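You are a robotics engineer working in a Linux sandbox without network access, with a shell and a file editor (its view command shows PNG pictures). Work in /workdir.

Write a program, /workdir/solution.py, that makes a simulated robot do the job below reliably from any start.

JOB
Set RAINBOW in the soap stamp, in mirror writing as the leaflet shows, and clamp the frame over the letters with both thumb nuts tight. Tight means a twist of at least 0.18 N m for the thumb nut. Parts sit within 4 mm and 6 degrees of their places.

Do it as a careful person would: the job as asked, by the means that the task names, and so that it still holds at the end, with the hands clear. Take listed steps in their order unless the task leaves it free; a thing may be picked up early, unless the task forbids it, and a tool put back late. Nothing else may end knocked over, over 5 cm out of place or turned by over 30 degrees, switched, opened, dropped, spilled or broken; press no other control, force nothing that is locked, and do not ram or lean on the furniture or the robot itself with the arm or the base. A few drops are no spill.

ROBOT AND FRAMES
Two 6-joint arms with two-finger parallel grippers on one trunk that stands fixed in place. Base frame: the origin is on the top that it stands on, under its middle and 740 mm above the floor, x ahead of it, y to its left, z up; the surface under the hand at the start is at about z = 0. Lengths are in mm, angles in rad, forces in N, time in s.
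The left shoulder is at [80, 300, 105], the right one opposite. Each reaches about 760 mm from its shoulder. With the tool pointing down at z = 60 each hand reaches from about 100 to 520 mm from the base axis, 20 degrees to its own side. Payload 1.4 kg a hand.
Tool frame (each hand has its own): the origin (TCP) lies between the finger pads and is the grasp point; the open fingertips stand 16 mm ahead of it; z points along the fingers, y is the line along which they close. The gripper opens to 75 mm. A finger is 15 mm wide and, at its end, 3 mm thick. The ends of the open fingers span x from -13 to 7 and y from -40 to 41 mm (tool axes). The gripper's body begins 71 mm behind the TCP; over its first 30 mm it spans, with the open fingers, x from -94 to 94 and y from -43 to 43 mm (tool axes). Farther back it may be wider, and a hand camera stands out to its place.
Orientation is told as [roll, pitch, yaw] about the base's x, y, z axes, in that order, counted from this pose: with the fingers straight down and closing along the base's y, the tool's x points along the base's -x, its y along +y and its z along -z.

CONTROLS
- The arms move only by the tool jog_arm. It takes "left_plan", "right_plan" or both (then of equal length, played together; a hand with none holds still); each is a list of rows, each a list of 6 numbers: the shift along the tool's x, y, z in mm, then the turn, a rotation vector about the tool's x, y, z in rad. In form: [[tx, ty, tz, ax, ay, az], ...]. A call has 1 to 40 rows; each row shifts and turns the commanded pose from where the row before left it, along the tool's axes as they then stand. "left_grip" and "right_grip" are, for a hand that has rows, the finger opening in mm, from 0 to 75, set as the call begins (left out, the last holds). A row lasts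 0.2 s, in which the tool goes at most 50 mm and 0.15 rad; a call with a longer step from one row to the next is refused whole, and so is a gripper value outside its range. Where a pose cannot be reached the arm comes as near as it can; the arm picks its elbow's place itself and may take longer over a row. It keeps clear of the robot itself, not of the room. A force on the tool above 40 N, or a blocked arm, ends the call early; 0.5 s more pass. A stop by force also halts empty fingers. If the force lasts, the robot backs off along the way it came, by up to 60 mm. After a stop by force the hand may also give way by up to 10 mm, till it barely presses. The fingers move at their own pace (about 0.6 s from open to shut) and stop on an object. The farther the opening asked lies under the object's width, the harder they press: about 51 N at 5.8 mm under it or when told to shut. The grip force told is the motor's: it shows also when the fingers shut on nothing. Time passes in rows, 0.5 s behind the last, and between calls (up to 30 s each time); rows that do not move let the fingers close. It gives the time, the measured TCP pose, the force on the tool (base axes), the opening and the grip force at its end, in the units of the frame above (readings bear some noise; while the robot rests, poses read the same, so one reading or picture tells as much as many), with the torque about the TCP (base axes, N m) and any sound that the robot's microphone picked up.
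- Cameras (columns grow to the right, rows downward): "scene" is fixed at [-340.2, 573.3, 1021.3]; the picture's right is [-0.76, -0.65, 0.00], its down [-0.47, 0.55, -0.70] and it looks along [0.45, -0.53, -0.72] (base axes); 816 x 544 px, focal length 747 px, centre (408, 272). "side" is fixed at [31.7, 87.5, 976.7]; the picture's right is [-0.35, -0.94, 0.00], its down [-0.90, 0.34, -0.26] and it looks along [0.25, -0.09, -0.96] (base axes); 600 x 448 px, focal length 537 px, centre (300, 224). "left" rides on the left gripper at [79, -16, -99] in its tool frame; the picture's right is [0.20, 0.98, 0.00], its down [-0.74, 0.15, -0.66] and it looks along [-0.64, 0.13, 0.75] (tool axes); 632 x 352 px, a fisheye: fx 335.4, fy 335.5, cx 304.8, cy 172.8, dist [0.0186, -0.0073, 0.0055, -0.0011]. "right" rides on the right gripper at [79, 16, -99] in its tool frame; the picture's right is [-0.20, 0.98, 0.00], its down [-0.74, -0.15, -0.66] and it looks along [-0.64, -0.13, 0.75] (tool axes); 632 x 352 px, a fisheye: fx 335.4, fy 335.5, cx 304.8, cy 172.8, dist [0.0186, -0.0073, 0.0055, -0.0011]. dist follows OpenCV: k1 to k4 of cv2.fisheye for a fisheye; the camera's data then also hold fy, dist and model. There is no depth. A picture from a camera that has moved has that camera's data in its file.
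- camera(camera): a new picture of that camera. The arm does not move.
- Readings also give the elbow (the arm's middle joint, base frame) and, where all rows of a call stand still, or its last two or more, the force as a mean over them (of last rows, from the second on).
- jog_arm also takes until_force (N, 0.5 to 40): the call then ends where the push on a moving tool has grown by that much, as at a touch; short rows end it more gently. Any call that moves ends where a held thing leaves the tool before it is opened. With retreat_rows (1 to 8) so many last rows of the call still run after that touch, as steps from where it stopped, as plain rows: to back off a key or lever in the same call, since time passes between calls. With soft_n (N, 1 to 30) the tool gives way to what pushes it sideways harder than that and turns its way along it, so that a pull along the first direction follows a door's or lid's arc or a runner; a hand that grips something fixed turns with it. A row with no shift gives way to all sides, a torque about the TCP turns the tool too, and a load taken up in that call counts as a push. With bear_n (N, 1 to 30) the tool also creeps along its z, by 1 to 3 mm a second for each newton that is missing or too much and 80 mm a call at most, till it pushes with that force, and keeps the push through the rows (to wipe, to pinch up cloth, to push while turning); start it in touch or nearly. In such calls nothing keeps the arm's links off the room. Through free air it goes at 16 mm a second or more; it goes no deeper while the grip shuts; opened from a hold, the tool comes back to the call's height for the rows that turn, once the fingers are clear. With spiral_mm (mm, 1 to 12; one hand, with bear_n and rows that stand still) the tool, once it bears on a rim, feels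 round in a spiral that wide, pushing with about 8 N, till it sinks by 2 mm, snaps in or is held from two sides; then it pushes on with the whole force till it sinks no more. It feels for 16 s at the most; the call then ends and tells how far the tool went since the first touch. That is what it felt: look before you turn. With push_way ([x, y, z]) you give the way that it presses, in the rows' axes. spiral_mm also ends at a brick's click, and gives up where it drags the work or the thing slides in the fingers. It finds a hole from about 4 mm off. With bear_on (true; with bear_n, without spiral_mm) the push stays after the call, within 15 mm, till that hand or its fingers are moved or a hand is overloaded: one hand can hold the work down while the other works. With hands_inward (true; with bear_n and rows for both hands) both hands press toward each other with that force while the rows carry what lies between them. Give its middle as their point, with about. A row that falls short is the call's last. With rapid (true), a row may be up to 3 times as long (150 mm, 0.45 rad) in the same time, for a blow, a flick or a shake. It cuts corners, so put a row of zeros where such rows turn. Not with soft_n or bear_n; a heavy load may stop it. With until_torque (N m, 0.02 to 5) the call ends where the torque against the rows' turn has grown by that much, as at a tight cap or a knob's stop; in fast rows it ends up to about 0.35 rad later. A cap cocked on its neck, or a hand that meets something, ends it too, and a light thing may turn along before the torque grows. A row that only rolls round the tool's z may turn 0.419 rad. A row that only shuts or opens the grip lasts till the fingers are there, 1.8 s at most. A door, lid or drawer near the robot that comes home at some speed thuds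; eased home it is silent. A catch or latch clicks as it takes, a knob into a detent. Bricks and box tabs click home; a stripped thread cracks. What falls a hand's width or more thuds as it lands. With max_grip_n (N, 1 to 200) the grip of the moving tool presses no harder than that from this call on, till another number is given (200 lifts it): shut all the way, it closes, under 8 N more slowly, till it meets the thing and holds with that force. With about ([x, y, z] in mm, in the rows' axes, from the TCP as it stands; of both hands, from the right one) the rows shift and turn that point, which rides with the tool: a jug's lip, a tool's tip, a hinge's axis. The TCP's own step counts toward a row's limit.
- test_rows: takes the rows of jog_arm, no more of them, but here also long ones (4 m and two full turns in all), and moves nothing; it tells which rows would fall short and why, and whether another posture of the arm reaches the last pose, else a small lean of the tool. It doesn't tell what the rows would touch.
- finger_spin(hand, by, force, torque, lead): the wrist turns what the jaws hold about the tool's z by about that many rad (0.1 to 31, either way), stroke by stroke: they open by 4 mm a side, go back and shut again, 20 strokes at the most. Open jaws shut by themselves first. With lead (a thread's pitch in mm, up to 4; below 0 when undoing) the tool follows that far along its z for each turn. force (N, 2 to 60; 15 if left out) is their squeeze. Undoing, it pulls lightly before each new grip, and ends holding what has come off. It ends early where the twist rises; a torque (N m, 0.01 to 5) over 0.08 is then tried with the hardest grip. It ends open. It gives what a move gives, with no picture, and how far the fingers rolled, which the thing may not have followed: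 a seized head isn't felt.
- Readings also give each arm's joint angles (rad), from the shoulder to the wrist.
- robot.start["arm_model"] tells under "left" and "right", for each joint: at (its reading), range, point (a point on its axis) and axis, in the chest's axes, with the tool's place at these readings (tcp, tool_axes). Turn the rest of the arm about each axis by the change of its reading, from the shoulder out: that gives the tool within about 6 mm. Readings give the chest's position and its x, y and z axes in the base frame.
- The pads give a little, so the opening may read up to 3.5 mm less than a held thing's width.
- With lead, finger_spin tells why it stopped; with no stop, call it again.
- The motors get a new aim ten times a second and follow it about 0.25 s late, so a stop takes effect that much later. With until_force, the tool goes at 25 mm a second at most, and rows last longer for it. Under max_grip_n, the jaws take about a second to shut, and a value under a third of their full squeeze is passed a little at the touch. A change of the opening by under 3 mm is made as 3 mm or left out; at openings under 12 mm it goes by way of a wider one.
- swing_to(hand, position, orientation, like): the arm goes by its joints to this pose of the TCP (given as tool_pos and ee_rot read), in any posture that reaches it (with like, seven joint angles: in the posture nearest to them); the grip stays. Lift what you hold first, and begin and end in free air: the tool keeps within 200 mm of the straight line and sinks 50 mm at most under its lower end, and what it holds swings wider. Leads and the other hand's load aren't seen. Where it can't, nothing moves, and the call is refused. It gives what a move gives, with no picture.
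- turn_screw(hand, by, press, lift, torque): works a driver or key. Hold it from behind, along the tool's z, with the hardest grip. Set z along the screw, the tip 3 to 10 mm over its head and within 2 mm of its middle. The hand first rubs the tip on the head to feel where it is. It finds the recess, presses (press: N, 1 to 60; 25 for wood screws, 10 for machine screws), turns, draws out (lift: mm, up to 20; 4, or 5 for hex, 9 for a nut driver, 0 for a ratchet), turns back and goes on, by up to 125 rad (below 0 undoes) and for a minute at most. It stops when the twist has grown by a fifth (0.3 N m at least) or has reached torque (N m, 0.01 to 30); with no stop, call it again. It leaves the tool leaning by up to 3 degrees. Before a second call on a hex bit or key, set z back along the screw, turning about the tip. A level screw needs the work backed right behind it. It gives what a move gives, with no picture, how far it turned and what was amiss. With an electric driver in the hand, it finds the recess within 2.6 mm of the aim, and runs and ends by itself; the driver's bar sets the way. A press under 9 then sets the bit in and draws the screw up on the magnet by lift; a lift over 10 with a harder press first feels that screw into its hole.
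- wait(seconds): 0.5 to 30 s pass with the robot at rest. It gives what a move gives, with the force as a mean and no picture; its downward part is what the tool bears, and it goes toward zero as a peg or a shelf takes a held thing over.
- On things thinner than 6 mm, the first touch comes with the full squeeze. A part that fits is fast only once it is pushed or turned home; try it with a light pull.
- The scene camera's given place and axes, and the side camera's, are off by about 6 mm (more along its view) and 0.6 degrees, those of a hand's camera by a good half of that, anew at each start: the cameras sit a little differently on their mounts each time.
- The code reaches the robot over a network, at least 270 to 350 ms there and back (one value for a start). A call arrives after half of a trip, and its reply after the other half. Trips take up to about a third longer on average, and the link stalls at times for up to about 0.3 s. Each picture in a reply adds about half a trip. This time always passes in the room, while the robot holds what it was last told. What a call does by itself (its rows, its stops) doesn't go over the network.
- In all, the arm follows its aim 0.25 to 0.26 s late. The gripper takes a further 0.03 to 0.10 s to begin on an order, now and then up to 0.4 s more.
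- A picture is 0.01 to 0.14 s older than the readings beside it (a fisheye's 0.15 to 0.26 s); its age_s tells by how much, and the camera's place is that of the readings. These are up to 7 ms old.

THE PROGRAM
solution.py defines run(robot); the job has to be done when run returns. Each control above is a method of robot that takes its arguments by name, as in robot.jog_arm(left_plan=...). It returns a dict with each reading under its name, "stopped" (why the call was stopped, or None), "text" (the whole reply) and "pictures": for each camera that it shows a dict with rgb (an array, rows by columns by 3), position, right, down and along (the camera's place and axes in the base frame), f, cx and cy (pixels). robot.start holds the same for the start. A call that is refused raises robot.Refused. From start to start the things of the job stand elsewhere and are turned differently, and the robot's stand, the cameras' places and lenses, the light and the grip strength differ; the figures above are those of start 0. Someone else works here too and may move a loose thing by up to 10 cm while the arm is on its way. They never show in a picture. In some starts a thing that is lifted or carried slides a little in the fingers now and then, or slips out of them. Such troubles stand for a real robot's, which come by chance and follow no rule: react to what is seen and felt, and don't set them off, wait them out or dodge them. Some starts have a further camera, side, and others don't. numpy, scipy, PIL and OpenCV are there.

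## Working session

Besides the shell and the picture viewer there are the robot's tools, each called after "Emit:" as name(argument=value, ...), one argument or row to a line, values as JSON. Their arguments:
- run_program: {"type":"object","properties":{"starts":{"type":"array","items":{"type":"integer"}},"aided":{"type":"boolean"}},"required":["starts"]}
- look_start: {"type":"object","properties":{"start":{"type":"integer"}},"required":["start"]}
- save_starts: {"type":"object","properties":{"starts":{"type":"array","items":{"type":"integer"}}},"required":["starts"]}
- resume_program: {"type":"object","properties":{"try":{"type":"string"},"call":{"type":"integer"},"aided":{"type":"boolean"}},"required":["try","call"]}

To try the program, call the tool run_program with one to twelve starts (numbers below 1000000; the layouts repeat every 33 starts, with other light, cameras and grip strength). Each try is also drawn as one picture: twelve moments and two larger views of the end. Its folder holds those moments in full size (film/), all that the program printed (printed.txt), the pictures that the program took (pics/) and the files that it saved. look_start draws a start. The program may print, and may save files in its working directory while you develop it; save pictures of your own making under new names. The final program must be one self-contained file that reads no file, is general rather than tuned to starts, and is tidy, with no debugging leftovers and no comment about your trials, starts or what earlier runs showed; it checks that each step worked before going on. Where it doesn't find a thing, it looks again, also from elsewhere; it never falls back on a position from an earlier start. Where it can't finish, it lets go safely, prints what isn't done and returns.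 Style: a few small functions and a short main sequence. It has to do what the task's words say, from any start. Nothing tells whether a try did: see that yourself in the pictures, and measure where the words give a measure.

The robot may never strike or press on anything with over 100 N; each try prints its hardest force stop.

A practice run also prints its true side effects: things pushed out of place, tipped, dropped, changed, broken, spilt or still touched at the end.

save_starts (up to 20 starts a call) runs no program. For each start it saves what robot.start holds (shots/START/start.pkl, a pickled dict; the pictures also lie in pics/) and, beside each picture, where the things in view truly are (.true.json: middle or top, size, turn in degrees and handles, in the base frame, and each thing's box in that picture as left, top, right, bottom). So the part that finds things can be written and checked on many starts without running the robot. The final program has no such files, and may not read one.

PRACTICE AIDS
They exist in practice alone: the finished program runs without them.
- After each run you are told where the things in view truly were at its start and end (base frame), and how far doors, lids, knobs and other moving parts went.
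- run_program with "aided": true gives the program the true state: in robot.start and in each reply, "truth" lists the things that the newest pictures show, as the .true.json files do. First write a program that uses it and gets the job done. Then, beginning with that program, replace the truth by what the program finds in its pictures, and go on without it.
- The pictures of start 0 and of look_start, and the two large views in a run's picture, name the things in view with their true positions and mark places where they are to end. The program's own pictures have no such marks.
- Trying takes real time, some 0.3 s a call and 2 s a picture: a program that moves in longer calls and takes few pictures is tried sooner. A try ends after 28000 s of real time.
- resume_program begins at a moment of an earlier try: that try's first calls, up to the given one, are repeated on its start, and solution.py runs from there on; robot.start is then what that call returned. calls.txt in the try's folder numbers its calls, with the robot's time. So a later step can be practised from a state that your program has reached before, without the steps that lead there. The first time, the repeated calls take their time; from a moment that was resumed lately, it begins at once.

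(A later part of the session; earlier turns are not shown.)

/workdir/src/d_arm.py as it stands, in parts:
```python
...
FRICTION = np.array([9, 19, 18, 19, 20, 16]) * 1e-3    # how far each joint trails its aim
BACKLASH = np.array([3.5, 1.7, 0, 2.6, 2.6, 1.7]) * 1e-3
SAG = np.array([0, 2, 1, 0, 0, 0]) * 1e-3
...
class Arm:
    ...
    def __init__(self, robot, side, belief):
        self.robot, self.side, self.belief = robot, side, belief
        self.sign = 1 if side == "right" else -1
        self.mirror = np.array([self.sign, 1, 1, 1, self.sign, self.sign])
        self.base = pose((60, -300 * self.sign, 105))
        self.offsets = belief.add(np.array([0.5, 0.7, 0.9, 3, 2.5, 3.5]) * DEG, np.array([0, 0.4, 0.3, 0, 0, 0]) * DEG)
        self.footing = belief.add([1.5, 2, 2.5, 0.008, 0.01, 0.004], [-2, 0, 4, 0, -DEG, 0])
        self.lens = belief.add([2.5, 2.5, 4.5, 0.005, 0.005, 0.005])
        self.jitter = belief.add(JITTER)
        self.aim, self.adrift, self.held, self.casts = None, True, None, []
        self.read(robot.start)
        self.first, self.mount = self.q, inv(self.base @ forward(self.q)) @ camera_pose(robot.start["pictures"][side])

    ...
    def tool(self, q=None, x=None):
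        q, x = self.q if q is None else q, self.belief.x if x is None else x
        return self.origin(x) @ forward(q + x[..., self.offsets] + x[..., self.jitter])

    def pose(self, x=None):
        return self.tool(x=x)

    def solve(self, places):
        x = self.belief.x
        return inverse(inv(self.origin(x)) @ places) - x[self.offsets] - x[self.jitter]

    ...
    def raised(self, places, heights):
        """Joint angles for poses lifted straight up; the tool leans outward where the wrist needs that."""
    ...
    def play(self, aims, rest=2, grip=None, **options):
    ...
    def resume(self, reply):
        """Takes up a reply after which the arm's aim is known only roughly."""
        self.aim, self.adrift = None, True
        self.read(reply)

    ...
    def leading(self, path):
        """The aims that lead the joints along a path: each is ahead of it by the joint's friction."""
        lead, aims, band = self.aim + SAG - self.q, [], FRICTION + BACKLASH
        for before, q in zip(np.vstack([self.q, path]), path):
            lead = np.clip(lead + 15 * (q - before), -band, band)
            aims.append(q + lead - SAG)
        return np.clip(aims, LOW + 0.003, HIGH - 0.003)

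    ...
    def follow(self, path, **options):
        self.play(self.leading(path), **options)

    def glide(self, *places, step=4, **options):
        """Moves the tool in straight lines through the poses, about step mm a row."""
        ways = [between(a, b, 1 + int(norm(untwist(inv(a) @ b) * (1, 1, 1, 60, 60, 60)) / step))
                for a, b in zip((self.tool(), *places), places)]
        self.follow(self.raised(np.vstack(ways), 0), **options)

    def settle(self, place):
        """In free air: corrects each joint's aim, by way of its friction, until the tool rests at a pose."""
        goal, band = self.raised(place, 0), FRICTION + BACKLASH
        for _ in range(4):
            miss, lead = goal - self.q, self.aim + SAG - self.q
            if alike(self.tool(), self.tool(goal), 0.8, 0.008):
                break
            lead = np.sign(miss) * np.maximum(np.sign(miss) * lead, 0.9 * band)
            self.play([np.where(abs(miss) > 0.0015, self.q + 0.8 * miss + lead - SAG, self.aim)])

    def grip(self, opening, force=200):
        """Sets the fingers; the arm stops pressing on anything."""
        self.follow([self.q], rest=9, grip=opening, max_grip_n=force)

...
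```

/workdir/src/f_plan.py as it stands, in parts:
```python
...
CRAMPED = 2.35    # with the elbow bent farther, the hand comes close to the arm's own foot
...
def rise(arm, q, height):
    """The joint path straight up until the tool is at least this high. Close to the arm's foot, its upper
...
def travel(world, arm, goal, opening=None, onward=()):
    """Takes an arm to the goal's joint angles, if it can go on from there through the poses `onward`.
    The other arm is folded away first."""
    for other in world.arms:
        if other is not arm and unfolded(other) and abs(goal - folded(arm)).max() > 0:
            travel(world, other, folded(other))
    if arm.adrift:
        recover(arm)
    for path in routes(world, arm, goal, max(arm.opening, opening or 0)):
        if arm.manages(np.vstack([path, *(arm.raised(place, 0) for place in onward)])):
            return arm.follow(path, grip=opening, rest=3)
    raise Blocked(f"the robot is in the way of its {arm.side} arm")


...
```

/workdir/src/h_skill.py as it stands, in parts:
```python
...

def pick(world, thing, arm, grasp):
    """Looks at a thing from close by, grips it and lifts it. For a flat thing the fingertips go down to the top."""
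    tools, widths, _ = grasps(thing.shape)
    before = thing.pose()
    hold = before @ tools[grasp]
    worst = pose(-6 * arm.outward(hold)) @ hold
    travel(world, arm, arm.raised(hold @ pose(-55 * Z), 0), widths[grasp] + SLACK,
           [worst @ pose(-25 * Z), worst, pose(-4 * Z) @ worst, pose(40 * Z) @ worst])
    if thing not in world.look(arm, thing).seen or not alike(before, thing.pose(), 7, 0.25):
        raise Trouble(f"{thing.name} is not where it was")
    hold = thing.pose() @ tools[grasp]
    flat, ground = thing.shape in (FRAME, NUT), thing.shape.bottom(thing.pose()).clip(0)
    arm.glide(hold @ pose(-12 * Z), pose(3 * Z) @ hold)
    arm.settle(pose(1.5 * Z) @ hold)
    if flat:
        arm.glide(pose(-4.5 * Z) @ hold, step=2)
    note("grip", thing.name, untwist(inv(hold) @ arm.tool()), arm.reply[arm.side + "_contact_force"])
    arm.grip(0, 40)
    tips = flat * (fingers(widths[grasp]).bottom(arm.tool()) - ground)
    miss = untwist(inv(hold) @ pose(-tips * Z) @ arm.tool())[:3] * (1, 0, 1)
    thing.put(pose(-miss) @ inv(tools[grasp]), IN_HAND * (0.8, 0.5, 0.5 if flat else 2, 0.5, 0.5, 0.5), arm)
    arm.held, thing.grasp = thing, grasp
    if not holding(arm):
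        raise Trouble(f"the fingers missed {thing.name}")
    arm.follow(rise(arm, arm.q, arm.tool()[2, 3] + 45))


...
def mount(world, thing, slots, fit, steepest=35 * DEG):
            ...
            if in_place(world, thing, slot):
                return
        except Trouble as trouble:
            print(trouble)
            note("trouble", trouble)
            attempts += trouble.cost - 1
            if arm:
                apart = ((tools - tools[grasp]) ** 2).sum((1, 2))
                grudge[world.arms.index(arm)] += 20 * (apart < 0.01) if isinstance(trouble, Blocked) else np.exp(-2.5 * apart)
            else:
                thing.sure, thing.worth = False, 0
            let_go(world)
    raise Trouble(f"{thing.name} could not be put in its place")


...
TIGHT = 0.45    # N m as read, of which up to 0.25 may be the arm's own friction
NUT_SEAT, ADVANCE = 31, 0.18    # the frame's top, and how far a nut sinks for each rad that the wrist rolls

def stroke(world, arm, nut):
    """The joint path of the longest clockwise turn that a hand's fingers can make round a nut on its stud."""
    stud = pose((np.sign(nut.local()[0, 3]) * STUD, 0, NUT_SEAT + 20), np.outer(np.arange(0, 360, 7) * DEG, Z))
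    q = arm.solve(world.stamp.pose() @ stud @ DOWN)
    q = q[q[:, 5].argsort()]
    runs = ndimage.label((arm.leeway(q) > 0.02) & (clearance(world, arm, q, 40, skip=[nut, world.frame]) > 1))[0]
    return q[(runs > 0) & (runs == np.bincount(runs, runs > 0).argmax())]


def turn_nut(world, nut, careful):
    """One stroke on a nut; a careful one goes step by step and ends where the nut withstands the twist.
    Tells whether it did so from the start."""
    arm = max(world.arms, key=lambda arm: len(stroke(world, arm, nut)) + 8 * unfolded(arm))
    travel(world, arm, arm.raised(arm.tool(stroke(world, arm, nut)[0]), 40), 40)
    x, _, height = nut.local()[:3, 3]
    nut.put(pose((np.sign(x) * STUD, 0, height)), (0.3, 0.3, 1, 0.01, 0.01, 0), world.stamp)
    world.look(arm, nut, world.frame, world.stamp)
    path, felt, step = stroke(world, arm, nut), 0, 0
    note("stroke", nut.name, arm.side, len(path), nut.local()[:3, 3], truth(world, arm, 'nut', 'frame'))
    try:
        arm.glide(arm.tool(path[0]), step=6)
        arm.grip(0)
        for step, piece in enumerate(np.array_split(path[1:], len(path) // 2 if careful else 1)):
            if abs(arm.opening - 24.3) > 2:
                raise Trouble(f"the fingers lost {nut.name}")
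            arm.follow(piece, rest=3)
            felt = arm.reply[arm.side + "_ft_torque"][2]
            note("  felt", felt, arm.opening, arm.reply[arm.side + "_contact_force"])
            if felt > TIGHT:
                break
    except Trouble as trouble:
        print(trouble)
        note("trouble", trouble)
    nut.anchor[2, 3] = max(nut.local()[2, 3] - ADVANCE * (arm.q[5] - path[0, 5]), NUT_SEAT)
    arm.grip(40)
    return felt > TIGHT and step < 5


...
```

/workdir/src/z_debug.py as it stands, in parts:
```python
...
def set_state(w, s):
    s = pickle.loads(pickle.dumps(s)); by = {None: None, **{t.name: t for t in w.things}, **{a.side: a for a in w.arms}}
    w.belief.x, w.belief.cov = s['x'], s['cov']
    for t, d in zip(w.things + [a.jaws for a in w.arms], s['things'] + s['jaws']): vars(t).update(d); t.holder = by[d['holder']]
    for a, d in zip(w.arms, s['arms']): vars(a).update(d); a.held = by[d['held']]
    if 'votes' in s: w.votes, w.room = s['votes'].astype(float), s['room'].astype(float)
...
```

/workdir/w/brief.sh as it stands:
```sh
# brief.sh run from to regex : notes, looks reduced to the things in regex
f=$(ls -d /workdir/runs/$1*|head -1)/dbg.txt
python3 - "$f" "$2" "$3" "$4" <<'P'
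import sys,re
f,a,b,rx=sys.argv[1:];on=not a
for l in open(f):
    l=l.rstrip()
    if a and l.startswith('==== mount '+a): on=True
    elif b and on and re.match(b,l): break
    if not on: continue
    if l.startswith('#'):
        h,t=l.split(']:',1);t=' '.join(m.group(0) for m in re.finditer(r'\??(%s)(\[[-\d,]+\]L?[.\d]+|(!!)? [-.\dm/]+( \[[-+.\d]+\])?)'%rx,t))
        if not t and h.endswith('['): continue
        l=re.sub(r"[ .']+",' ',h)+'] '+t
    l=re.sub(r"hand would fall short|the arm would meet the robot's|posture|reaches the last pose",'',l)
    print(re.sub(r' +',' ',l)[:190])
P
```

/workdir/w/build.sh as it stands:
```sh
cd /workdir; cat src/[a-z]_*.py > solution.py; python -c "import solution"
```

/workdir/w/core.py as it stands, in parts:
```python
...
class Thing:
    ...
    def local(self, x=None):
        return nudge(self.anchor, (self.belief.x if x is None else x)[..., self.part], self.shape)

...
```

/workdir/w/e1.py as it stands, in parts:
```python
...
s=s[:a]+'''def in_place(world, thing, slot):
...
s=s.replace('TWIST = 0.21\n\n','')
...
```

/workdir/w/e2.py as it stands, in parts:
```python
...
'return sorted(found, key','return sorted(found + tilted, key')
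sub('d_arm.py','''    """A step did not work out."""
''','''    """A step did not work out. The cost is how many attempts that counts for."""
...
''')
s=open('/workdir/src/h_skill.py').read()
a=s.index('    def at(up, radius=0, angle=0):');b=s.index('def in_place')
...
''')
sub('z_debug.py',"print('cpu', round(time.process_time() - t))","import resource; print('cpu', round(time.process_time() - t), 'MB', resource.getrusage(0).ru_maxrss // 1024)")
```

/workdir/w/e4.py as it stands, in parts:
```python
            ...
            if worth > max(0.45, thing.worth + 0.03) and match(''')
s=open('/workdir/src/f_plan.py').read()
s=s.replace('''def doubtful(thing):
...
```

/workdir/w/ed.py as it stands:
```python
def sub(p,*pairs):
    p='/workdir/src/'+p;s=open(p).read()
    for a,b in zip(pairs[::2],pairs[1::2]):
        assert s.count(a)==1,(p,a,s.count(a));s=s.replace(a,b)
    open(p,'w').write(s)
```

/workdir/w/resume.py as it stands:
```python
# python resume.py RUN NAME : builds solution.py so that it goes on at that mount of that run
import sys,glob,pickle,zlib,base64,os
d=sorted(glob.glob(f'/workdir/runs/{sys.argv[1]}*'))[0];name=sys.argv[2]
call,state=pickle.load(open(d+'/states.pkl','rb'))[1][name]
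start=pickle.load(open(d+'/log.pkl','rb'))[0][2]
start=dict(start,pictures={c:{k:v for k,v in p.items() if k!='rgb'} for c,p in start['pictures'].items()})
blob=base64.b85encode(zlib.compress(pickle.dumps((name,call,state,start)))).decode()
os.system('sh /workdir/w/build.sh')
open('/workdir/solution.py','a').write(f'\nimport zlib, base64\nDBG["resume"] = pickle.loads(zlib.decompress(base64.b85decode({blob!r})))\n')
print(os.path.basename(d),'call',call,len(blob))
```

```bash
cd /workdir/w; grep -B9 -A6 "passed its limit" ../runs/036_start28/dbg.txt | grep -v "test_rows: None" | cut -c1-200 | head -20; echo; grep -B7 -A3 "out of reach" ../runs/036_start24/dbg.txt | cut -c1-170; echo; grep -B6 -A5 "^trouble.*left the tool" ../runs/032_start16/dbg.txt | cut -c1-170; echo; grep -h "^row" ../runs/03[26]*/dbg.txt | awk '{printf "%s %s %s; ", $2,$3,$4} NR%7==0{print ""}'; grep -h "^tap\|^after nut" ../runs/036_start2*/dbg.txt | awk '/^tap/{printf "%s ", $NF} /^after/{print $0}'
```

```text
  felt 0.24 24.8 [2.1, -5.4, 0.0]
  felt 0.26 24.8 [2.1, -4.0, -0.1]
  felt 0.26 24.8 [0.4, -3.7, 0.4]
  felt 0.29 24.8 [0.8, -6.2, -1.4]
#106 c701 look l [220. 253.  92.] ['nut 2', 'frame', 'stamp']: frame .81m.43/.17/.81/2 nut 2 .87m.77/.97/.79/4 ?rack[-29,273].46 ?rack[-29,274].45 ?rack[-31,186].44 ?rack[-30,233].43
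stroke nut 2 left 37 [-88.16   0.33  30.29] clamp [216.0, 162.0, 27.0] yaw -91.0 t0 | thumb [218.0, 249.0, 36.0] yaw 142.0 t0
  felt 0.61 24.6 [-3.9, -2.2, -1.1]
#107 c708 look l [211.  72.  92.] ['nut 1', 'frame', 'stamp']: frame .90m.58/.26/.98/4 nut 1 .91m.78/.99/.81/4 ?rack[319,155].51 ?rack[-32,292].47 rack!! .63m.46/.76/.52/1
stroke nut 1 left 35 [88.12  0.5  31.03] clamp [216.0, 162.0, 27.0] yaw -91.0 t0 | thumb [216.0, 73.0, 38.0] yaw 28.0 t0
   c710 jog_arm: stopped in row 2 (left hand): the force on the tool passed its limit at 40 N (the readings are from after the stop); the commanded pose is now the measured one | stops so far: 1, the 
trouble the left arm was stopped: stopped in row 2 (left hand): the force on the tool passed its limit at 40 N (the readings are from after the stop); the commanded pose is now the measured one
#108 c716 look l [217. 248.  92.] ['nut 2', 'frame', 'stamp']: frame .81m.42/.17/.84/2 nut 2 .90m.77/.97/.68/2 ?rack[-29,258].46 ?rack[-29,258].46 ?rack[-30,187].45 rack!! .58m.43/.71/.51/0
stroke nut 2 left 37 [-87.79   0.05  29.79] clamp [217.0, 160.0, 27.0] yaw -90.0 t0 | thumb [218.0, 247.0, 36.0] yaw 141.0 t0
  felt 0.6 24.4 [-4.1, -1.1, -0.4]
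#109 c723 look l [214.  70.  92.] ['nut 1', 'frame', 'stamp']: frame .76m.51/.25/.96/1 nut 1 .89m.77/1/.65/3 ?rack[318,157].52 ?rack[-34,288].49 rack!! .62m.46/.86/.49/0 ?rack[316,103].39
stroke nut 1 left 35 [88.11  0.41 31.17] clamp [216.0, 160.0, 27.0] yaw -90.0 t0 | thumb [216.0, 71.0, 38.0] yaw 28.0 t0
  felt 0.31 23.7 [-3.4, 2.0, -2.5]

#20 c69 look l [222. 297. 174.] []: 
#21 c72 look l [177. 387. 174.] []: 
#22 c75 look l [341. 380. 167.] []: 
==== mount R at call 75
plan R left 1110 direct cost=2.0 direct=2.0 least=1.2 tool=[[-0.0, -0.0, -1.0], [-0.0, -1.5, 31.0]]
#24 c79 look l [101.  22.  85.] ['R']: stamp .56m.43/.46/.65/3 R .80m.78/1/.93/2 [+.71] I!! .61m.58/1/.35/4 ?I[131,152].74 I .78m.74/1/.85/0 B .83m.75/.96/.75/5 nut 1!! .
   c81 jog_arm: None | 
trouble the left arm was stopped: out of reach
plan R left 1110 direct cost=3.2 direct=3.2 least=1.2 tool=[[-0.0, -0.0, -1.0], [-0.0, -1.5, 31.0]]
#25 c86 look l [107.  25.  87.] ['R']: stamp .59m.47/.53/.65/1 R .78m.74/1/.89/1 [+1.20] I .80m.74/1/.91/1 B .81m.75/1/.84/1 [+.26] nut 1 .87m.80/1/.95/0 nut 2 .76m.69/1/
grip R [-0.26 -0.92 -0.95 -0.    0.    0.  ] [0.9, -3.4, -0.7]

  felt 0.46 23.8 [-1.8, 5.0, -0.1]
#103 c692 look l [214. 156.  89.] ['nut 2', 'frame', 'stamp']: frame .65m.39/.19/.89/2 rack .71m.53/.30/1/3 nut 2 .93m.78/.95/.81/4
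stroke nut 2 left 37 [-87.7   -0.07  29.75] clamp [216.0, 62.0, 27.0] yaw 89.0 t0 | thumb [218.0, 149.0, 36.0] yaw -161.0 t0
  felt 0.16 24.4 [-3.2, -0.7, -2.5]
  felt 0.1 22.6 [-0.9, 4.3, -0.8]
   c697 jog_arm: stopped in row 7 (left hand): the held thing left the tool; the commanded pose is now the measured one | stopped in row 7 (left hand): the held thing lef
trouble the left arm was stopped: stopped in row 7 (left hand): the held thing left the tool; the commanded pose is now the measured one
#104 c703 look l [214. -26.  92.] ['nut 1', 'frame', 'stamp']: frame .84m.52/.24/.76/3 rack .48m.58/.70/.98/7 nut 1 .89m.71/.88/.52/4
stroke nut 1 left 35 [88.28  0.06 28.17] clamp [215.0, 60.0, 27.0] yaw 90.0 t0 | thumb [216.0, -29.0, 37.0] yaw 123.0 t0
  felt 0.56 23.7 [-3.3, 2.5, 0.0]
#105 c710 look l [214. 150.  92.] ['nut 2', 'frame', 'stamp']: frame .65m.41/.19/.79/1 rack .67m.52/.31/1/4 nut 2 .99m.76/.83/.61/7
stroke nut 2 left 37 [-87.63   0.12  27.81] clamp [216.0, 60.0, 27.0] yaw 89.0 t0 | thumb [218.0, 147.0, 36.0] yaw 177.0 t0

R [0.78] [0.64]; A [0.79] [0.59]; I [0.79] [0.55]; N [0.83] [0.77]; B [0.95] [0.64]; O [0.96] [0.68]; W [0.88] [0.6]; 
R [0.96] [0.42]; A [0.77] [0.45]; I [0.7] [0.51]; N [0.81] [0.66]; B [0.88] [0.71]; O [0.84] [0.63]; W [0.86] [0.59]; 
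R [0.76] [0.73]; A [0.75] [0.66]; I [0.67] [0.74]; N [0.84] [0.69]; B [0.86] [0.56]; O [0.9] [0.51]; W [0.8] [0.55]; 
R [0.86] [0.56]; A [0.62] [0.63]; I [0.75] [0.61]; N [0.87] [0.56]; B [0.91] [0.74]; O [0.86] [0.66]; W [0.83] [0.64]; 
R [0.9] [0.45]; A [0.75] [0.54]; I [0.71] [0.63]; N [0.76] [0.56]; B [0.98] [0.54]; O [0.89] [0.54]; W [0.93] [0.55]; 
R [0.85] [0.36]; A [0.87] [0.42]; I [0.72] [0.59]; N [0.84] [0.65]; B [0.99] [0.58]; O [0.95] [0.53]; W [0.82] [0.52]; 
R [0.79] [0.45]; A [0.56] [0.62]; I [0.42] [0.51]; N [0.83] [0.46]; B [0.83] [0.72]; O [0.92] [0.67]; W [0.9] [0.61]; 
R [0.72] [0.52]; A [0.64] [0.45]; I [0.55] [0.49]; N [0.79] [0.66]; B [0.97] [0.54]; O [0.58] [0.58]; W [0.79] [0.81]; 
R [0.85] [0.57]; A [0.72] [0.72]; I [0.75] [0.38]; N [0.87] [0.5]; B [0.9] [0.55]; O [0.87] [0.52]; W [0.84] [0.63]; 
4.3 1.3 after nut 1 True [-1.13  0.32  0.94  0.05  0.01  0.  ]
0.7 3.2 3.4 3.4 1.1 after nut 2 True [ 0.25  1.58  1.26 -0.01 -0.    0.  ]
3.3 0.1 after nut 1 True [-0.34  1.23  0.9   0.02  0.06  0.  ]
6.9 4.6 after nut 2 True [-0.38  0.68  0.52  0.    0.    0.  ]
3.3 0.6 after nut 1 True [-0.44  0.72 -0.09 -0.   -0.01  0.  ]
3.6 1.0 after nut 2 True [-0.88  0.83  0.23  0.05  0.01 -0.  ]
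```

```bash
cd /workdir/w; export OMP_NUM_THREADS=1; cat > e5.py <<'E'
from ed import sub
sub('d_arm.py','''None, True, None, []
''','''None, True, None, []
        self.band, self.sag, self.short = FRICTION + BACKLASH, SAG, 0
''',
'''        lead, aims, band = self.aim + SAG - self.q, [], FRICTION + BACKLASH
''','''        lead, aims = self.aim + self.sag - self.q, []
''','''(q - before), -band, band)
            aims.append(q + lead - SAG)''','''(q - before), -self.band, self.band)
            aims.append(q + lead - self.sag)''',
'''        self.play(self.leading(path), **options)
''','''        moving = abs(path[-1] - self.q) > 0.01
        self.play(self.leading(path), **options)
        self.short = (path[-1] - self.q).clip(-0.015, 0.015) * moving

    def learn(self):
        """After a move through free air: corrects the joints' sag and friction by how far each fell short."""
        self.band = self.band + 0.075 * self.short * np.sign(self.aim + self.sag - self.q)
        self.sag, self.short = self.sag - 0.25 * self.short, 0
''',
'''        goal, band = self.raised(place, 0), FRICTION + BACKLASH
        for _ in range(4):
            miss, lead = goal - self.q, self.aim + SAG - self.q
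''','''        goal = self.raised(place, 0)
        self.learn()
        for _ in range(4):
            miss, lead = goal - self.q, self.aim + self.sag - self.q
''','0.9 * band)','0.9 * self.band)','0.8 * miss + lead - SAG','0.8 * miss + lead - self.sag',
'''        self.aim, self.adrift = None, True
''','''        self.aim, self.adrift, self.short = None, True, 0
''')
sub('f_plan.py','''            return arm.follow(path, grip=opening, rest=3)
''','''            arm.follow(path, grip=opening, rest=3)
            return arm.learn()
''')
sub('h_skill.py','''def pick(world, thing, arm, grasp):
    """Looks at a thing from close by, grips it and lifts it. For a flat thing the fingertips go down to the top."""
''','''def lifted(arm, hold):
    """Where the tool goes from a grasp: straight up, or close to the arm's foot back the way it came."""
    return pose(5 * Z) @ hold @ pose(-42 * Z) if arm.solve(hold)[2] > CRAMPED - 0.05 else pose(45 * Z) @ hold


def pick(world, thing, arm, grasp, margin):
    """Looks at a thing from close by, grips it and lifts it. For a flat thing the fingertips go down to the top.
    The grasp has to be one that the arm could also make if the thing were nearer to its foot by the margin."""
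''','worst = pose(-6 * arm','worst = pose(-margin * arm','pose(40 * Z) @ worst])','lifted(arm, worst)])',
'''    arm.follow(rise(arm, arm.q, arm.tool()[2, 3] + 45))
''','''    arm.glide(pose(5 * Z) @ arm.tool(), lifted(arm, arm.tool()), step=8)
''',
'pick(world, thing, arm, grasp)\n','pick(world, thing, arm, grasp, 6 if attempts < 2.5 else 0)\n',
'''                grudge[world.arms.index(arm)] += 20 * (apart < 0.01) if isinstance(trouble, Blocked) else np.exp(-2.5 * apart)
''','''                grudge[world.arms.index(arm)] += 3 * (apart < 0.01) if isinstance(trouble, Blocked) else np.exp(-2.5 * apart)
                grudge[world.arms.index(arm), grasp] += 2
''',
'q, 40, skip=[nut','q, WIDE, skip=[nut','[0]), 40), 40)','[0]), 40), WIDE)','    arm.grip(40)\n','    arm.grip(WIDE)\n',
'''        arm.glide(arm.tool(path[0]), step=6)
''','''        above = pose((nut.local()[2, 3] - NUT_SEAT + 12) * Z) @ arm.tool(path[0])
        arm.glide(above, step=6)
        arm.settle(above)
        arm.glide(arm.tool(path[0]))
''',
'''NUT_SEAT, ADVANCE''','''WIDE = 46    # the opening between strokes
NUT_SEAT, ADVANCE''')
sub('z_debug.py',"for a, d in zip(w.arms, s['arms']): vars(a).update(d)","for a, d in zip(w.arms, s['arms']): vars(a).update(d)")
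E
python e5.py; python resume.py 036_start11 O
```

```text
036_start11 call 265 247893
```

Emit:
resume_program(
  try="036_start11",
  call=265,
  aided=true,
)

```text
start 11: the program ran to its end; ended at 2730 s after 681 calls; force stops 0; side effects: none; picture: runs/037_start11/film.png
truly, at the start (base frame, mm): red letter block middle [328.0, 45.0, 15.0], turned -128.0 degrees; orange letter block middle [217.0, 19.0, 15.0], turned 33.0 degrees; yellow letter block middle [266.0, -105.0, 10.0], turned 102.0 degrees; green letter block middle [286.0, 207.0, 15.0], turned 27.0 degrees; teal letter block middle [115.0, -164.0, 15.0], turned 46.0 degrees; blue letter block middle [116.0, 217.0, 15.0], turned 104.0 degrees; purple letter block middle [330.0, -130.0, 9.0], turned 119.0 degrees; clamp frame middle [250.0, -105.0, 4.0], turned 12.0 degrees; thumb nut middle [321.0, 252.0, 6.0], turned 90.0 degrees; thumb nut middle [81.0, 35.0, 6.0], turned 48.0 degrees; red soap arch middle [248.0, -242.0, 27.0], turned -86.0 degrees; stamp leaflet middle [497.0, 111.0, 133.0], turned -95.0 degrees; rainbow leaflet middle [486.0, -398.0, 133.0], turned -91.0 degrees; yellow soap arch middle [305.0, -400.0, 20.0], turned -93.0 degrees; green soap arch middle [163.0, -258.0, 17.0], turned -94.0 degrees; rainbow mould middle [190.0, -400.0, 20.0], turned -90.0 degrees
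truly, at the end (base frame, mm): red letter block middle [166.0, 20.0, 30.0], turned -90.0 degrees; orange letter block middle [166.0, 33.0, 30.0], turned -91.0 degrees; yellow letter block middle [166.0, 45.0, 30.0], turned 90.0 degrees; green letter block middle [166.0, 57.0, 30.0], turned -90.0 degrees; teal letter block middle [167.0, 71.0, 30.0], turned -91.0 degrees; blue letter block middle [167.0, 84.0, 30.0], turned 89.0 degrees; purple letter block middle [167.0, 100.0, 30.0], turned -90.0 degrees; clamp frame middle [166.0, 60.0, 27.0], turned 89.0 degrees; thumb nut middle [168.0, 149.0, 36.0], turned -36.0 degrees; thumb nut middle [166.0, -27.0, 37.0], turned 33.0 degrees; blue soap arch middle [165.0, -540.0, 13.0], turned -85.0 degrees; orange soap arch middle [250.0, -555.0, 24.0], turned -87.0 degrees; rainbow mould middle [190.0, -400.0, 20.0], turned -90.0 degrees; yellow soap arch middle [305.0, -400.0, 20.0], turned -93.0 degrees; green soap arch middle [163.0, -258.0, 17.0], turned -94.0 degrees; red soap arch middle [248.0, -242.0, 27.0], turned -86.0 degrees
the robot is in the way of its left arm
the fingers missed W
the robot is in the way of its left arm
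the robot is in the way of its right arm
the robot is in the way of its right arm
the robot is in the way of its right arm
the robot is in the way of its left arm
the robot is in the way of its right arm
the robot is in the way of its left arm
the left arm was stopped: stopped in row 5 (left hand): the held thing left the tool; the commanded pose is now the measured one
the left arm was stopped: stopped in row 4 (left hand): the held thing left the tool; the commanded pose is now the measured one
RAINBOW is set and clamped.
cpu 115 MB 230
```

```bash
cd /workdir/w; sh build.sh; sh brief.sh 037_start11 "" "stroke" "W|O|nut 1|nut 2" | grep -v "test_rows" | cut -c1-170 | head -90; grep -B5 -A2 "^trouble.*left the tool" ../runs/037_start11/dbg.txt | cut -c1-150
```

```text
==== mount O at call 265
plan O left 463 [125. -75. 0.] cost=10.6 direct=16.9 least=2.3 tool=[[0.0, 0.0, -1.0], [0.0, 5.5, 31.0]]
trouble the robot is in the way of its left arm
plan O left 478 [125. -75. 0.] cost=11.2 direct=16.9 least=2.3 tool=[[-0.0, -0.3, -1.0], [0.0, 7.9, 29.2]]
#0 c280 look l [138 221 83 ] [ O ] O .76m.70/.92/.80/1 ?nut 1[159,38].38
grip O [ 0.58 0.28 -1.05 -0. -0. 0. ] [2.7, -3.4, 0.7]
#1 c289 look l [134 -73 67 ] [ O ] O .81m.72/.89/.77/5 ?nut 1[78,37].82 nut 1 .87m.80/1/.90/1
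hold O 13.3 [-0.14 0.56 0.01 0.01 0.03 0.01]
#2 c293 look l [135 -76 72 ] [ O ] O .70m.70/1/.77/2 nut 1 .89m.80/1/.90/1
plan O right 787 direct cost=2.9 direct=2.9 least=2.3 tool=[[-0.0, 0.0, -1.0], [-5.5, 0.0, 31.0]]
#3 c300 look r [125 -71 86 ] [ O ] O .58m.65/1/.94/0 W .81m.75/1/.75/1
grip O [-0.07 -0.04 -1.22 0. 0. -0. ] [0.6, -1.0, -2.2]
#4 c310 look r [158 99 88 ] [ O , stamp ] O .83m.73/.96/.86/1
hold O 18.9 [ 0.68 0.01 1.24 0. -0.01 -0.01]
#5 c312 look r [161 97 62 ] [ O , stamp ] O .87m.77/.92/.82/1
hold O 18.9 [ 0.83 0.09 0.97 0. -0.02 -0.02]
down [-2.17 3.75 5.68 0.21 0.01 0.01] [-1.0, -7.3, -0.9]
pressed [-0.27 -0.15 -1.88 -0. 0.01 0. ] [-0.1, 7.9, 1.8]
#6 c321 look r [165 85 95 ] [ O , stamp ] O .92m.61/.38/.75/0
after O True [ 0.08 0.05 -0.01 0. 0. 0.02]
==== mount W at call 321
plan W right 854 [ 335. -150. 8.] cost=25.9 direct=inf least=2.7 tool=[[1.0, -0.0, -0.0], [-10.0, 0.0, 22.0]]
#7 c325 look r [ 334 -135 73 ] [ W ] W .87m.78/1/.82/1 [+.88]
grip W [ 0.65 -0.03 -1.84 -0. 0. -0. ] [0.6, -1.0, 1.5]
trouble the fingers missed W
#8 c335 look r [ 329 -131 117 ] [ W ] ?W[320,-118]L.79 W .89m.80/1/.77/1
plan W right 53 [ 335. -150. 8.] cost=26.2 direct=inf least=2.6 tool=[[1.0, 0.0, -0.0], [-10.0, 0.0, 22.5]]
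#9 c338 look r [ 332 -139 72 ] [ W ] W .88m.79/1/.87/0
grip W [ 0.7 -0.2 -1.18 0. -0. -0. ] [-0.5, 0.9, 1.6]
#10 c345 look r [ 353 -161 56 ] [ W ] W .95m.79/.93/.75/2
hold W 18.9 [-1.04 0.11 1.16 0. -0.03 0. ]
#11 c349 look r [ 353 -162 70 ] [ W ] W .92m.82/1/.93/0
plan W right 54 [ 335. -150. 8.] cost=26.7 direct=inf least=2.7 tool=[[1.0, 0.0, -0.0], [-13.5, 0.0, 22.5]]
#12 c352 look r [ 351 -159 76 ] [ W ] W .90m.79/1/.92/0
grip W [ 0.65 -0.08 -1.51 0. -0. -0. ] [0.0, 0.1, 1.7]
#13 c359 look r [ 354 -162 59 ] [ W ] W .93m.79/.93/.77/2
hold W 19.2 [-1.28 0.09 1.56 0. -0.03 0. ]
#14 c363 look r [ 354 -162 72 ] [ W ] W .91m.81/1/.94/0
plan W right 54 [ 335. -150. 8.] cost=26.7 direct=inf least=2.7 tool=[[1.0, 0.0, -0.0], [-13.5, 0.0, 22.5]]
#15 c366 look r [ 354 -162 75 ] [ W ] W .94m.83/1/.94/0
grip W [-0.27 0.12 -1.61 -0. -0. 0. ] [0.0, 1.1, -1.8]
#16 c376 look r [ 356 -162 59 ] [ W ] W .92m.79/.93/.76/2
hold W 19.2 [-0.09 0.09 1.87 0. -0.02 0.01]
#17 c380 look r [ 352 -163 71 ] [ W ] W .93m.82/1/.95/0
plan W right 53 [ 110. -150. 8.] cost=26.5 direct=inf least=2.7 tool=[[1.0, 0.0, -0.0], [-10.0, 0.0, 22.5]]
#18 c383 look r [ 352 -161 73 ] [ W ] W .90m.80/1/.93/0
grip W [-0.22 0.07 -0.64 -0. 0. -0. ] [5.2, 0.6, -0.5]
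#19 c394 look r [ 109 -129 51 ] [ W ] W .88m.75/.93/.68/2
hold W 19.2 [-1.57 0.27 1.36 0.01 -0.02 0. ]
#20 c398 look r [ 114 -130 70 ] [ W ] W .85m.79/1/.94/2
plan W left 827 [245. 240. 2.] cost=17.6 direct=inf least=2.7 tool=[[0.9, -0.0, -0.5], [-9.4, 0.0, 24.7]]
#21 c405 look l [108 -95 65 ] [ W ] W .85m.79/1/.84/0 [+.64]
grip W [-0.85 0.17 -1.07 -0. 0. 0. ] [-2.0, 5.0, -0.1]
#22 c416 look l [250 245 61 ] [ W ] W .71m.63/.64/.98/3 [+1.75] nut 2 .97m.79/.81/1/3
hold W 19.2 [-1.21 -0.15 1.61 -0. -0.02 -0.01]
#23 c420 look l [249 241 83 ] [ W ] W .64m.66/1/.61/4 [+2.34]
plan W left 450 [ 110. -150. 0.] cost=5.9 direct=9.1 least=2.7 tool=[[0.0, 0.0, -1.0], [0.0, 1.5, 31.0]]
#24 c424 look l [248 237 86 ] [ W ] W .79m.74/1/.71/2 [+2.95]
grip W [ 0.37 0.36 -1.02 -0. 0. -0. ] [-0.2, 1.0, 2.5]
#25 c432 look l [ 110 -152 72 ] [ W ] W .82m.72/.89/.89/0 nut 1 .78m.74/1/.90/4
hold W 16.3 [-0.99 0.16 0.71 0.01 0. -0. ]
#26 c436 look l [ 113 -152 85 ] [ W ] W .78m.75/1/.80/1 [+3.62] nut 1 .78m.74/1/.93/1
plan W right 761 direct cost=3.4 direct=3.4 least=2.7 tool=[[-0.0, 0.0, -1.0], [-5.5, 0.0, 31.0]]
#27 c444 look r [ 113 -144 88 ] [ W ] W .79m.75/1/.93/0 [+4.25]
grip W [ 0.32 -0.54 -0.75 0. 0. 0. ] [-0.2, -3.3, -1.3]
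#28 c455 look r [160 114 92 ] [ W , stamp ] W .85m.75/.95/.79/0 [+5.17]
hold W 18.9 [ 0.12 -0.07 -0.03 0. -0.01 -0. ]
#29 c457 look r [161 112 66 ] [ W , stamp ] W .88m.76/.95/.80/0 [+6.10]
hold W 18.9 [ 0.41 -0.04 -0.52 -0. -0.02 -0.01]
down [-1.96 2.8 5.19 0.21 0. 0. ] [-0.4, -8.1, -1.8]
pressed [-0.3 -0.48 -1.36 0. 0.01 -0. ] [1.3, 8.1, 2.7]
#30 c466 look r [166 102 92 ] [ W , stamp ] W .97m.62/.40/.98/1 [+6.82]
after W True [ 0.83 0.98 -0.01 0. -0.02 -0.03]
#31 c473 look l [163 57 116 ] [ stamp ] 
row R [0.85] [0.46]
row A [0.69] [0.48]
row I [0.72] [0.64]
row N [0.76] [0.73]
row B [0.82] [0.56]
row O [0.92] [0.73]
row W [0.82] [0.66]
==== mount frame at call 473
plan frame right 7 direct cost=5.6 direct=5.6 least=5.3 tool=[[-0.0, 0.0, -1.0], [0.0, -0.0, 18.0]]
#32 c480 look r [ 246 -105 72 ] [ frame ] 
grip frame [ 1.17 0.14 0.29 -0. 0.01 -0. ] [0.5, -0.6, 8.4]
#33 c490 look r [153 56 92 ] [ frame , stamp ] nut 1 .90m.79/1/.95/1
hold frame 39.2 [-0.87 0.04 0.3 0. 0.03 -0. ]
#34 c492 look r [154 58 67 ] [ frame , stamp ] nut 1 .92m.80/1/.98/2
hold frame 39.2 [-0.96 -0.02 1.79 0.01 0.05 -0. ]
hooked [-1.12 0.99 19.5 0. 0.01 -0. ]
stroke nut 2 left 36 [-88.01   0.06  33.57] clamp [166.0, 60.0, 27.0] yaw 89.0 t0 | thumb [167.0, 149.0, 37.0] yaw 82.0 t0
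  felt 0.38 23.7 [0.0, -5.0, -3.0]
#68 c879 look l [162. 149.  92.] ['nut 2', 'frame', 'stamp']: frame .61m.38/.17/.86/2 nut 2 .85m.77/1/.53/3 ?rack[260,57].64 ?rack[261,119].54 ?rack[2
stroke nut 2 left 37 [-88.07   0.28  33.2 ] clamp [166.0, 60.0, 27.0] yaw 90.0 t0 | thumb [168.0, 149.0, 36.0] yaw -31.0 t0
   c888 jog_arm: stopped in row 5 (left hand): the held thing left the tool; the commanded pose is now the measured one | stopped in row 5 (left hand)
trouble the left arm was stopped: stopped in row 5 (left hand): the held thing left the tool; the commanded pose is now the measured one
#69 c894 look l [164. 148.  94.] ['nut 2', 'frame', 'stamp']: frame .60m.37/.17/.83/2 nut 2 .83m.76/1/.64/2 ?rack[260,61].57
stroke nut 2 left 37 [-87.95   0.09  32.75] clamp [166.0, 60.0, 27.0] yaw 90.0 t0 | thumb [168.0, 149.0, 36.0] yaw -33.0 t0
   c901 jog_arm: stopped in row 4 (left hand): the held thing left the tool; the commanded pose is now the measured one | stopped in row 4 (left hand)
trouble the left arm was stopped: stopped in row 4 (left hand): the held thing left the tool; the commanded pose is now the measured one
#70 c907 look l [163. -28.  90.] ['nut 1', 'frame', 'stamp']: frame .78m.57/.35/.83/4 nut 1 .85m.76/1/.55/1 ?rack[265,61].45 rack!! .29m.44/.74/.39/2 
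stroke nut 1 left 35 [87.98  0.15 32.8 ] clamp [167.0, 60.0, 27.0] yaw 90.0 t0 | thumb [168.0, -27.0, 37.0] yaw 62.0 t0
```

```bash
cd /workdir; wc -l src/*.py; cat w/build.sh; cat src/a_geo.py src/b_shape.py
```

```text
   86 src/a_geo.py
  128 src/b_shape.py
  262 src/c_view.py
  222 src/d_arm.py
  198 src/e_world.py
  159 src/f_plan.py
  102 src/g_grasp.py
  304 src/h_skill.py
   51 src/y_main.py
   99 src/z_debug.py
 1611 total
cd /workdir; cat src/[a-z]_*.py > solution.py; python -c "import solution"
import functools
from contextlib import suppress

import cv2
import numpy as np
from scipy import ndimage
from scipy.spatial import ConvexHull
from scipy.spatial.transform import Rotation

X, Y, Z = np.eye(3)
DEG = np.pi / 180


# ---------------------------------------------------------------- geometry

def pose(place=(0, 0, 0), turn=(0, 0, 0)):
    """4x4 poses from places and rotation vectors; leading axes broadcast."""
    place, turn = np.broadcast_arrays(np.asarray(place, float), np.asarray(turn, float))
    out = np.zeros(place.shape[:-1] + (4, 4))
    out[..., :3, :3] = Rotation.from_rotvec(turn.reshape(-1, 3).copy()).as_matrix().reshape(turn.shape + (3,))
    out[..., :3, 3], out[..., 3, 3] = place, 1
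    return out


def turn(axis, angle):
    return pose(turn=np.multiply.outer(angle, axis))


def twist(six):
    return pose(six[..., :3], six[..., 3:])


def untwist(m):
    return np.concatenate([m[..., :3, 3], Rotation.from_matrix(m[..., :3, :3]).as_rotvec()], -1)


def grid(*axes):
    return np.stack(np.meshgrid(*axes, indexing="ij"), -1).reshape(-1, len(axes)).astype(float)


def carry(m, points):
    return points @ np.swapaxes(m[..., :3, :3], -1, -2) + m[..., None, :3, 3]


def between(a, b, steps):
    """Poses on the straight way from a (left out) to b."""
    return a @ twist(np.linspace(0, 1, steps + 1)[1:, None] * untwist(inv(a) @ b))


def alike(a, b, distance, angle):
    change = untwist(inv(a) @ b)
    return norm(change[:3]) < distance and norm(change[3:]) < angle


inv, norm = np.linalg.inv, np.linalg.norm
DOWN = turn(Y, np.pi)


# ---------------------------------------------------------------- kinematics

LINKS = pose([(0, 0, 0), (20, 0, 0), (0, 0, 264), (-60, 0, 245), (0, 0, 74), (0, 0, 0), (44, 0, 166.25)])
AXES = [Z, Y, Y, Y, X, Z]
LOW, HIGH = np.array([(-2.5, -1.536, 0.35, -1.536, -1.536, -2.059), (2.5, 2.059, 3.054, 1.536, 1.536, 2.059)])


def forward(q, joints=6):
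    """The tool's pose in the arm's own frame, or that of one of its links."""
    m = np.eye(4)
    for i in range(joints):
        m = m @ LINKS[i] @ turn(AXES[i], q[..., i])
    return m @ LINKS[joints]


def inverse(m):
    """The joint angles for poses in the arm's own frame, elbow up."""
    x, y, z = np.moveaxis((m @ inv(LINKS[6]))[..., :3, 3], -1, 0)
    swing = np.arctan2(y, x)
    r = turn(Z, -swing) @ m
    pitch = np.arctan2(r[..., 0, 2], r[..., 2, 2]) % (2 * np.pi)
    out, up = np.hypot(x, y) - 20 - 74 * np.sin(pitch), z - 74 * np.cos(pitch)
    upper, fore = 264, np.hypot(60, 245)
    bend = np.arccos(np.clip((out ** 2 + up ** 2 - upper ** 2 - fore ** 2) / (2 * upper * fore), -1, 1))
    shoulder = np.arctan2(out, up) - np.arctan2(fore * np.sin(bend), upper + fore * np.cos(bend))
    elbow = bend + np.arctan2(60, 245)
    return np.stack([swing, shoulder, elbow, pitch - shoulder - elbow,
                     np.arcsin(np.clip(-r[..., 1, 2], -1, 1)), np.arctan2(r[..., 1, 0], r[..., 1, 1])], -1)


# ---------------------------------------------------------------- shapes

def box(x, y, low, high):
    return grid((-x / 2, x / 2), (-y / 2, y / 2), (low, high))


def disc(radius, low, high, x=0, sides=16):
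    angle, z = grid(np.arange(sides) * 2 * np.pi / sides, (low, high)).T
    return np.c_[x + radius * np.cos(angle), radius * np.sin(angle), z]


def unit(v):
    return v / (norm(v, axis=-1, keepdims=True) + 1e-12)


def depth(solid, points):
    """How far points lie outside a convex solid that is given by its planes."""
    return (points @ solid[:, :3].T + solid[:, 3]).max(-1)


def edge_samples(corners, step):
    """Rows of (point, tangent, normal of one face, normal of the other) along a convex solid's edges."""
    hull, rows = ConvexHull(corners), []
    for i, j in ((i, j) for i, near in enumerate(hull.neighbors) for j in near if i < j):
        left, right = hull.equations[[i, j], :3]
        a, b = corners[np.intersect1d(*hull.simplices[[i, j]])]
        count = max(1, round(norm(b - a) / step)) if left @ right < 0.999 else 0
        rows += [(a + (b - a) * (k + 0.75) / (count + 0.5), unit(b - a), left, right) for k in range(count)]
    return np.array(rows)


def face_samples(corners, step):
    """Rows of (point, normal) spread evenly over a convex solid."""
    hull = ConvexHull(corners)
    a, b, c = np.swapaxes(corners[hull.simplices], 0, 1)
    share = np.cumsum(np.r_[0, norm(np.cross(b - a, c - a), axis=1) / 2 / step ** 2])
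    n = np.arange(0.5, share[-1])
    face, part = np.divmod(np.interp(n, share, np.arange(len(share))), 1)
    k, u, v = face.astype(int), np.sqrt(part)[:, None], (n * 0.618 % 1)[:, None]
    return np.stack([a[k] + u * (b[k] - a[k] + v * (c[k] - b[k])), hull.equations[k, :3]], 1)


class Shape:
    """A rigid body of convex parts. `patches` paint the faces inside them in another colour."""

    def __init__(self, colour, parts, step, holes=(), patches=(), rests=(np.eye(4),), rounding=0.0):
        planes = lambda corners: np.unique(ConvexHull(corners).equations.round(6), axis=0)
        self.colour, self.parts, self.step, self.rounding = colour, parts, step, rounding
        self.corners = np.vstack(parts)
        self.solids = [planes(part) for part in parts]
        self.middle = (self.corners.min(0) + self.corners.max(0)) / 2
        self.radius = norm(self.corners - self.middle, axis=1).max()
        self.skin = self.exposed([face_samples(part, step) for part in parts])
        self.outline = edge_samples(self.corners, step * 1.5)
        self.edges = self.exposed([edge_samples(part, min(step / 2, 4)) for part in parts])
        self.edges[:, 0] -= rounding * unit(self.edges[:, 2] + self.edges[:, 3])
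        for hole in holes:
            rim = edge_samples(hole, 3)
            rim[:, 2:] = np.where(abs(rim[:, 2:, 2:]) > 0.9, rim[:, 2:], 0)
            self.edges = np.vstack([self.edges, rim[rim[:, 2:, 2].any(1)]])
        self.paint = np.full(len(self.skin), COLOURS.index(colour))
        for other, patch in patches:
            self.paint[depth(planes(patch), self.skin[:, 0]) < 0.1] = COLOURS.index(other)
        self.pale = np.isin(self.paint, [COLOURS.index("white"), COLOURS.index("wood")])
        self.rests = self.grounded(np.array(rests))

    def bottom(self, poses):
        return carry(poses, self.corners)[..., 2].min(-1)

    def grounded(self, poses, level=0):
        """The poses, shifted up or down until the shape touches that level."""
        return pose(np.multiply.outer(level - self.bottom(poses), Z)) @ poses

    def exposed(self, samples):
        """Drops the samples of each part that touch another part."""
        return np.vstack([rows[np.all([(depth(solid, rows[:, 0]) > 0.05) | (i == j)
                                       for j, solid in enumerate(self.solids)], 0)] for i, rows in enumerate(samples)])


HUES = dict(red=(0.37, 0.275), orange=(0.235, 0.335), yellow=(0.075, 0.37), green=(-0.235, 0.18), teal=(-0.21, -0.06),
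            blue=(-0.08, -0.21), purple=(0.12, -0.11), brass=(0.14, 0.32), wood=(0.06, 0.135), grey=(0, 0.035))
WOOD = np.float32([125, 98, 68])
COLOURS = [*HUES, "white", "black", "beech"]

LETTERS = dict(R=("red", 13), A=("orange", 14), I=("yellow", 10), N=("green", 14), B=("teal", 13), O=("blue", 14),
               W=("purple", 17))
TALL, FLOOR, DECK, POCKET, STUD, STUD_TOP = 29, 17, 22, 98, 88, 40


def block_shape(colour, width):
    rests = [np.eye(4), turn(X, np.pi)] + [turn(axis, side * angle * DEG) for axis, angle in ((Y, 90), (X, 100))
                                           for side in (1, -1)]
    return Shape(colour, [box(width, 20, 6, TALL), box(width, 28, 0, 6)], 3.6, rests=rests, rounding=0.2,
                 patches=[("white", box(20, 22, TALL, TALL + 1))])


@functools.cache
def fingers(opening):
    """Both fingers in the tool's frame, from their cross-sections."""
    cuts = [(16, (-5, 4.2), (0, 2.2)), (8, (-13, 5.8), (0, 4.2)), (-10.4, (-29.3, 5.8), (0.9, 7.6)),
            (-50.4, (-65.3, 5.8), (3.4, 24.2))]
    cuts = [grid(x, y, [z]) + Y * opening / 2 for z, x, y in cuts]
    shape = Shape("black", [np.vstack(pair) * (1, side, 1) for pair in zip(cuts, cuts[1:]) for side in (1, -1)], 6)
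    shape.outline = shape.edges = shape.edges[shape.edges[:, 0, 2] > -42]
    return shape


@functools.cache
def hand_points(opening):
    """Points on the hand's outside in the tool's frame: fingers, their carriers, body, camera and wrist."""
    parts = [box(96, opening + 80, -72, -52) - 42 * X, box(102, 94, -101, -72) - 43 * X,
             box(34, 66, -125, -86) + 80 * X, disc(38, -250, -101, -44, 8)]
    parts = fingers(opening).parts + parts
    return np.vstack(parts + [edge_samples(part, np.interp(part[:, 2].min(), (-70, -10), (25, 3)))[:, 0] for part in parts])


HAND_HULL = hand_points(34)[ConvexHull(hand_points(34)).vertices]
WINDOW = box(99, 21.7, 0, 8)
STAMP = Shape("white", [box(210, 44, 0, DECK)] + [disc(2.7, DECK, STUD_TOP, x, 8) for x in (-STUD, STUD)], 11,
              holes=[box(POCKET, 29.2, FLOOR, DECK)])
FRAME = Shape("black", [box(204, 40, 0, 8)], 9, holes=[WINDOW], patches=[("wood", WINDOW)])
NUT = Shape("brass", [disc(12.5, 0, 12)], 3.6, rounding=0.35, patches=[("black", disc(2.5, 0, 12))])
RACK = Shape("beech", [box(216, 44, 0, 12)], 11)
PALM = Shape("black", [box(102, 150, -101, -54) - 43 * X], 40)
TRUNK = Shape("black", [disc(50, 0, 90), disc(30, 90, 600)], 60)
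FOOT = Shape("black", [box(76, 204, 0, 10), disc(36, 10, 80), disc(20, 80, 190)], 40)
```

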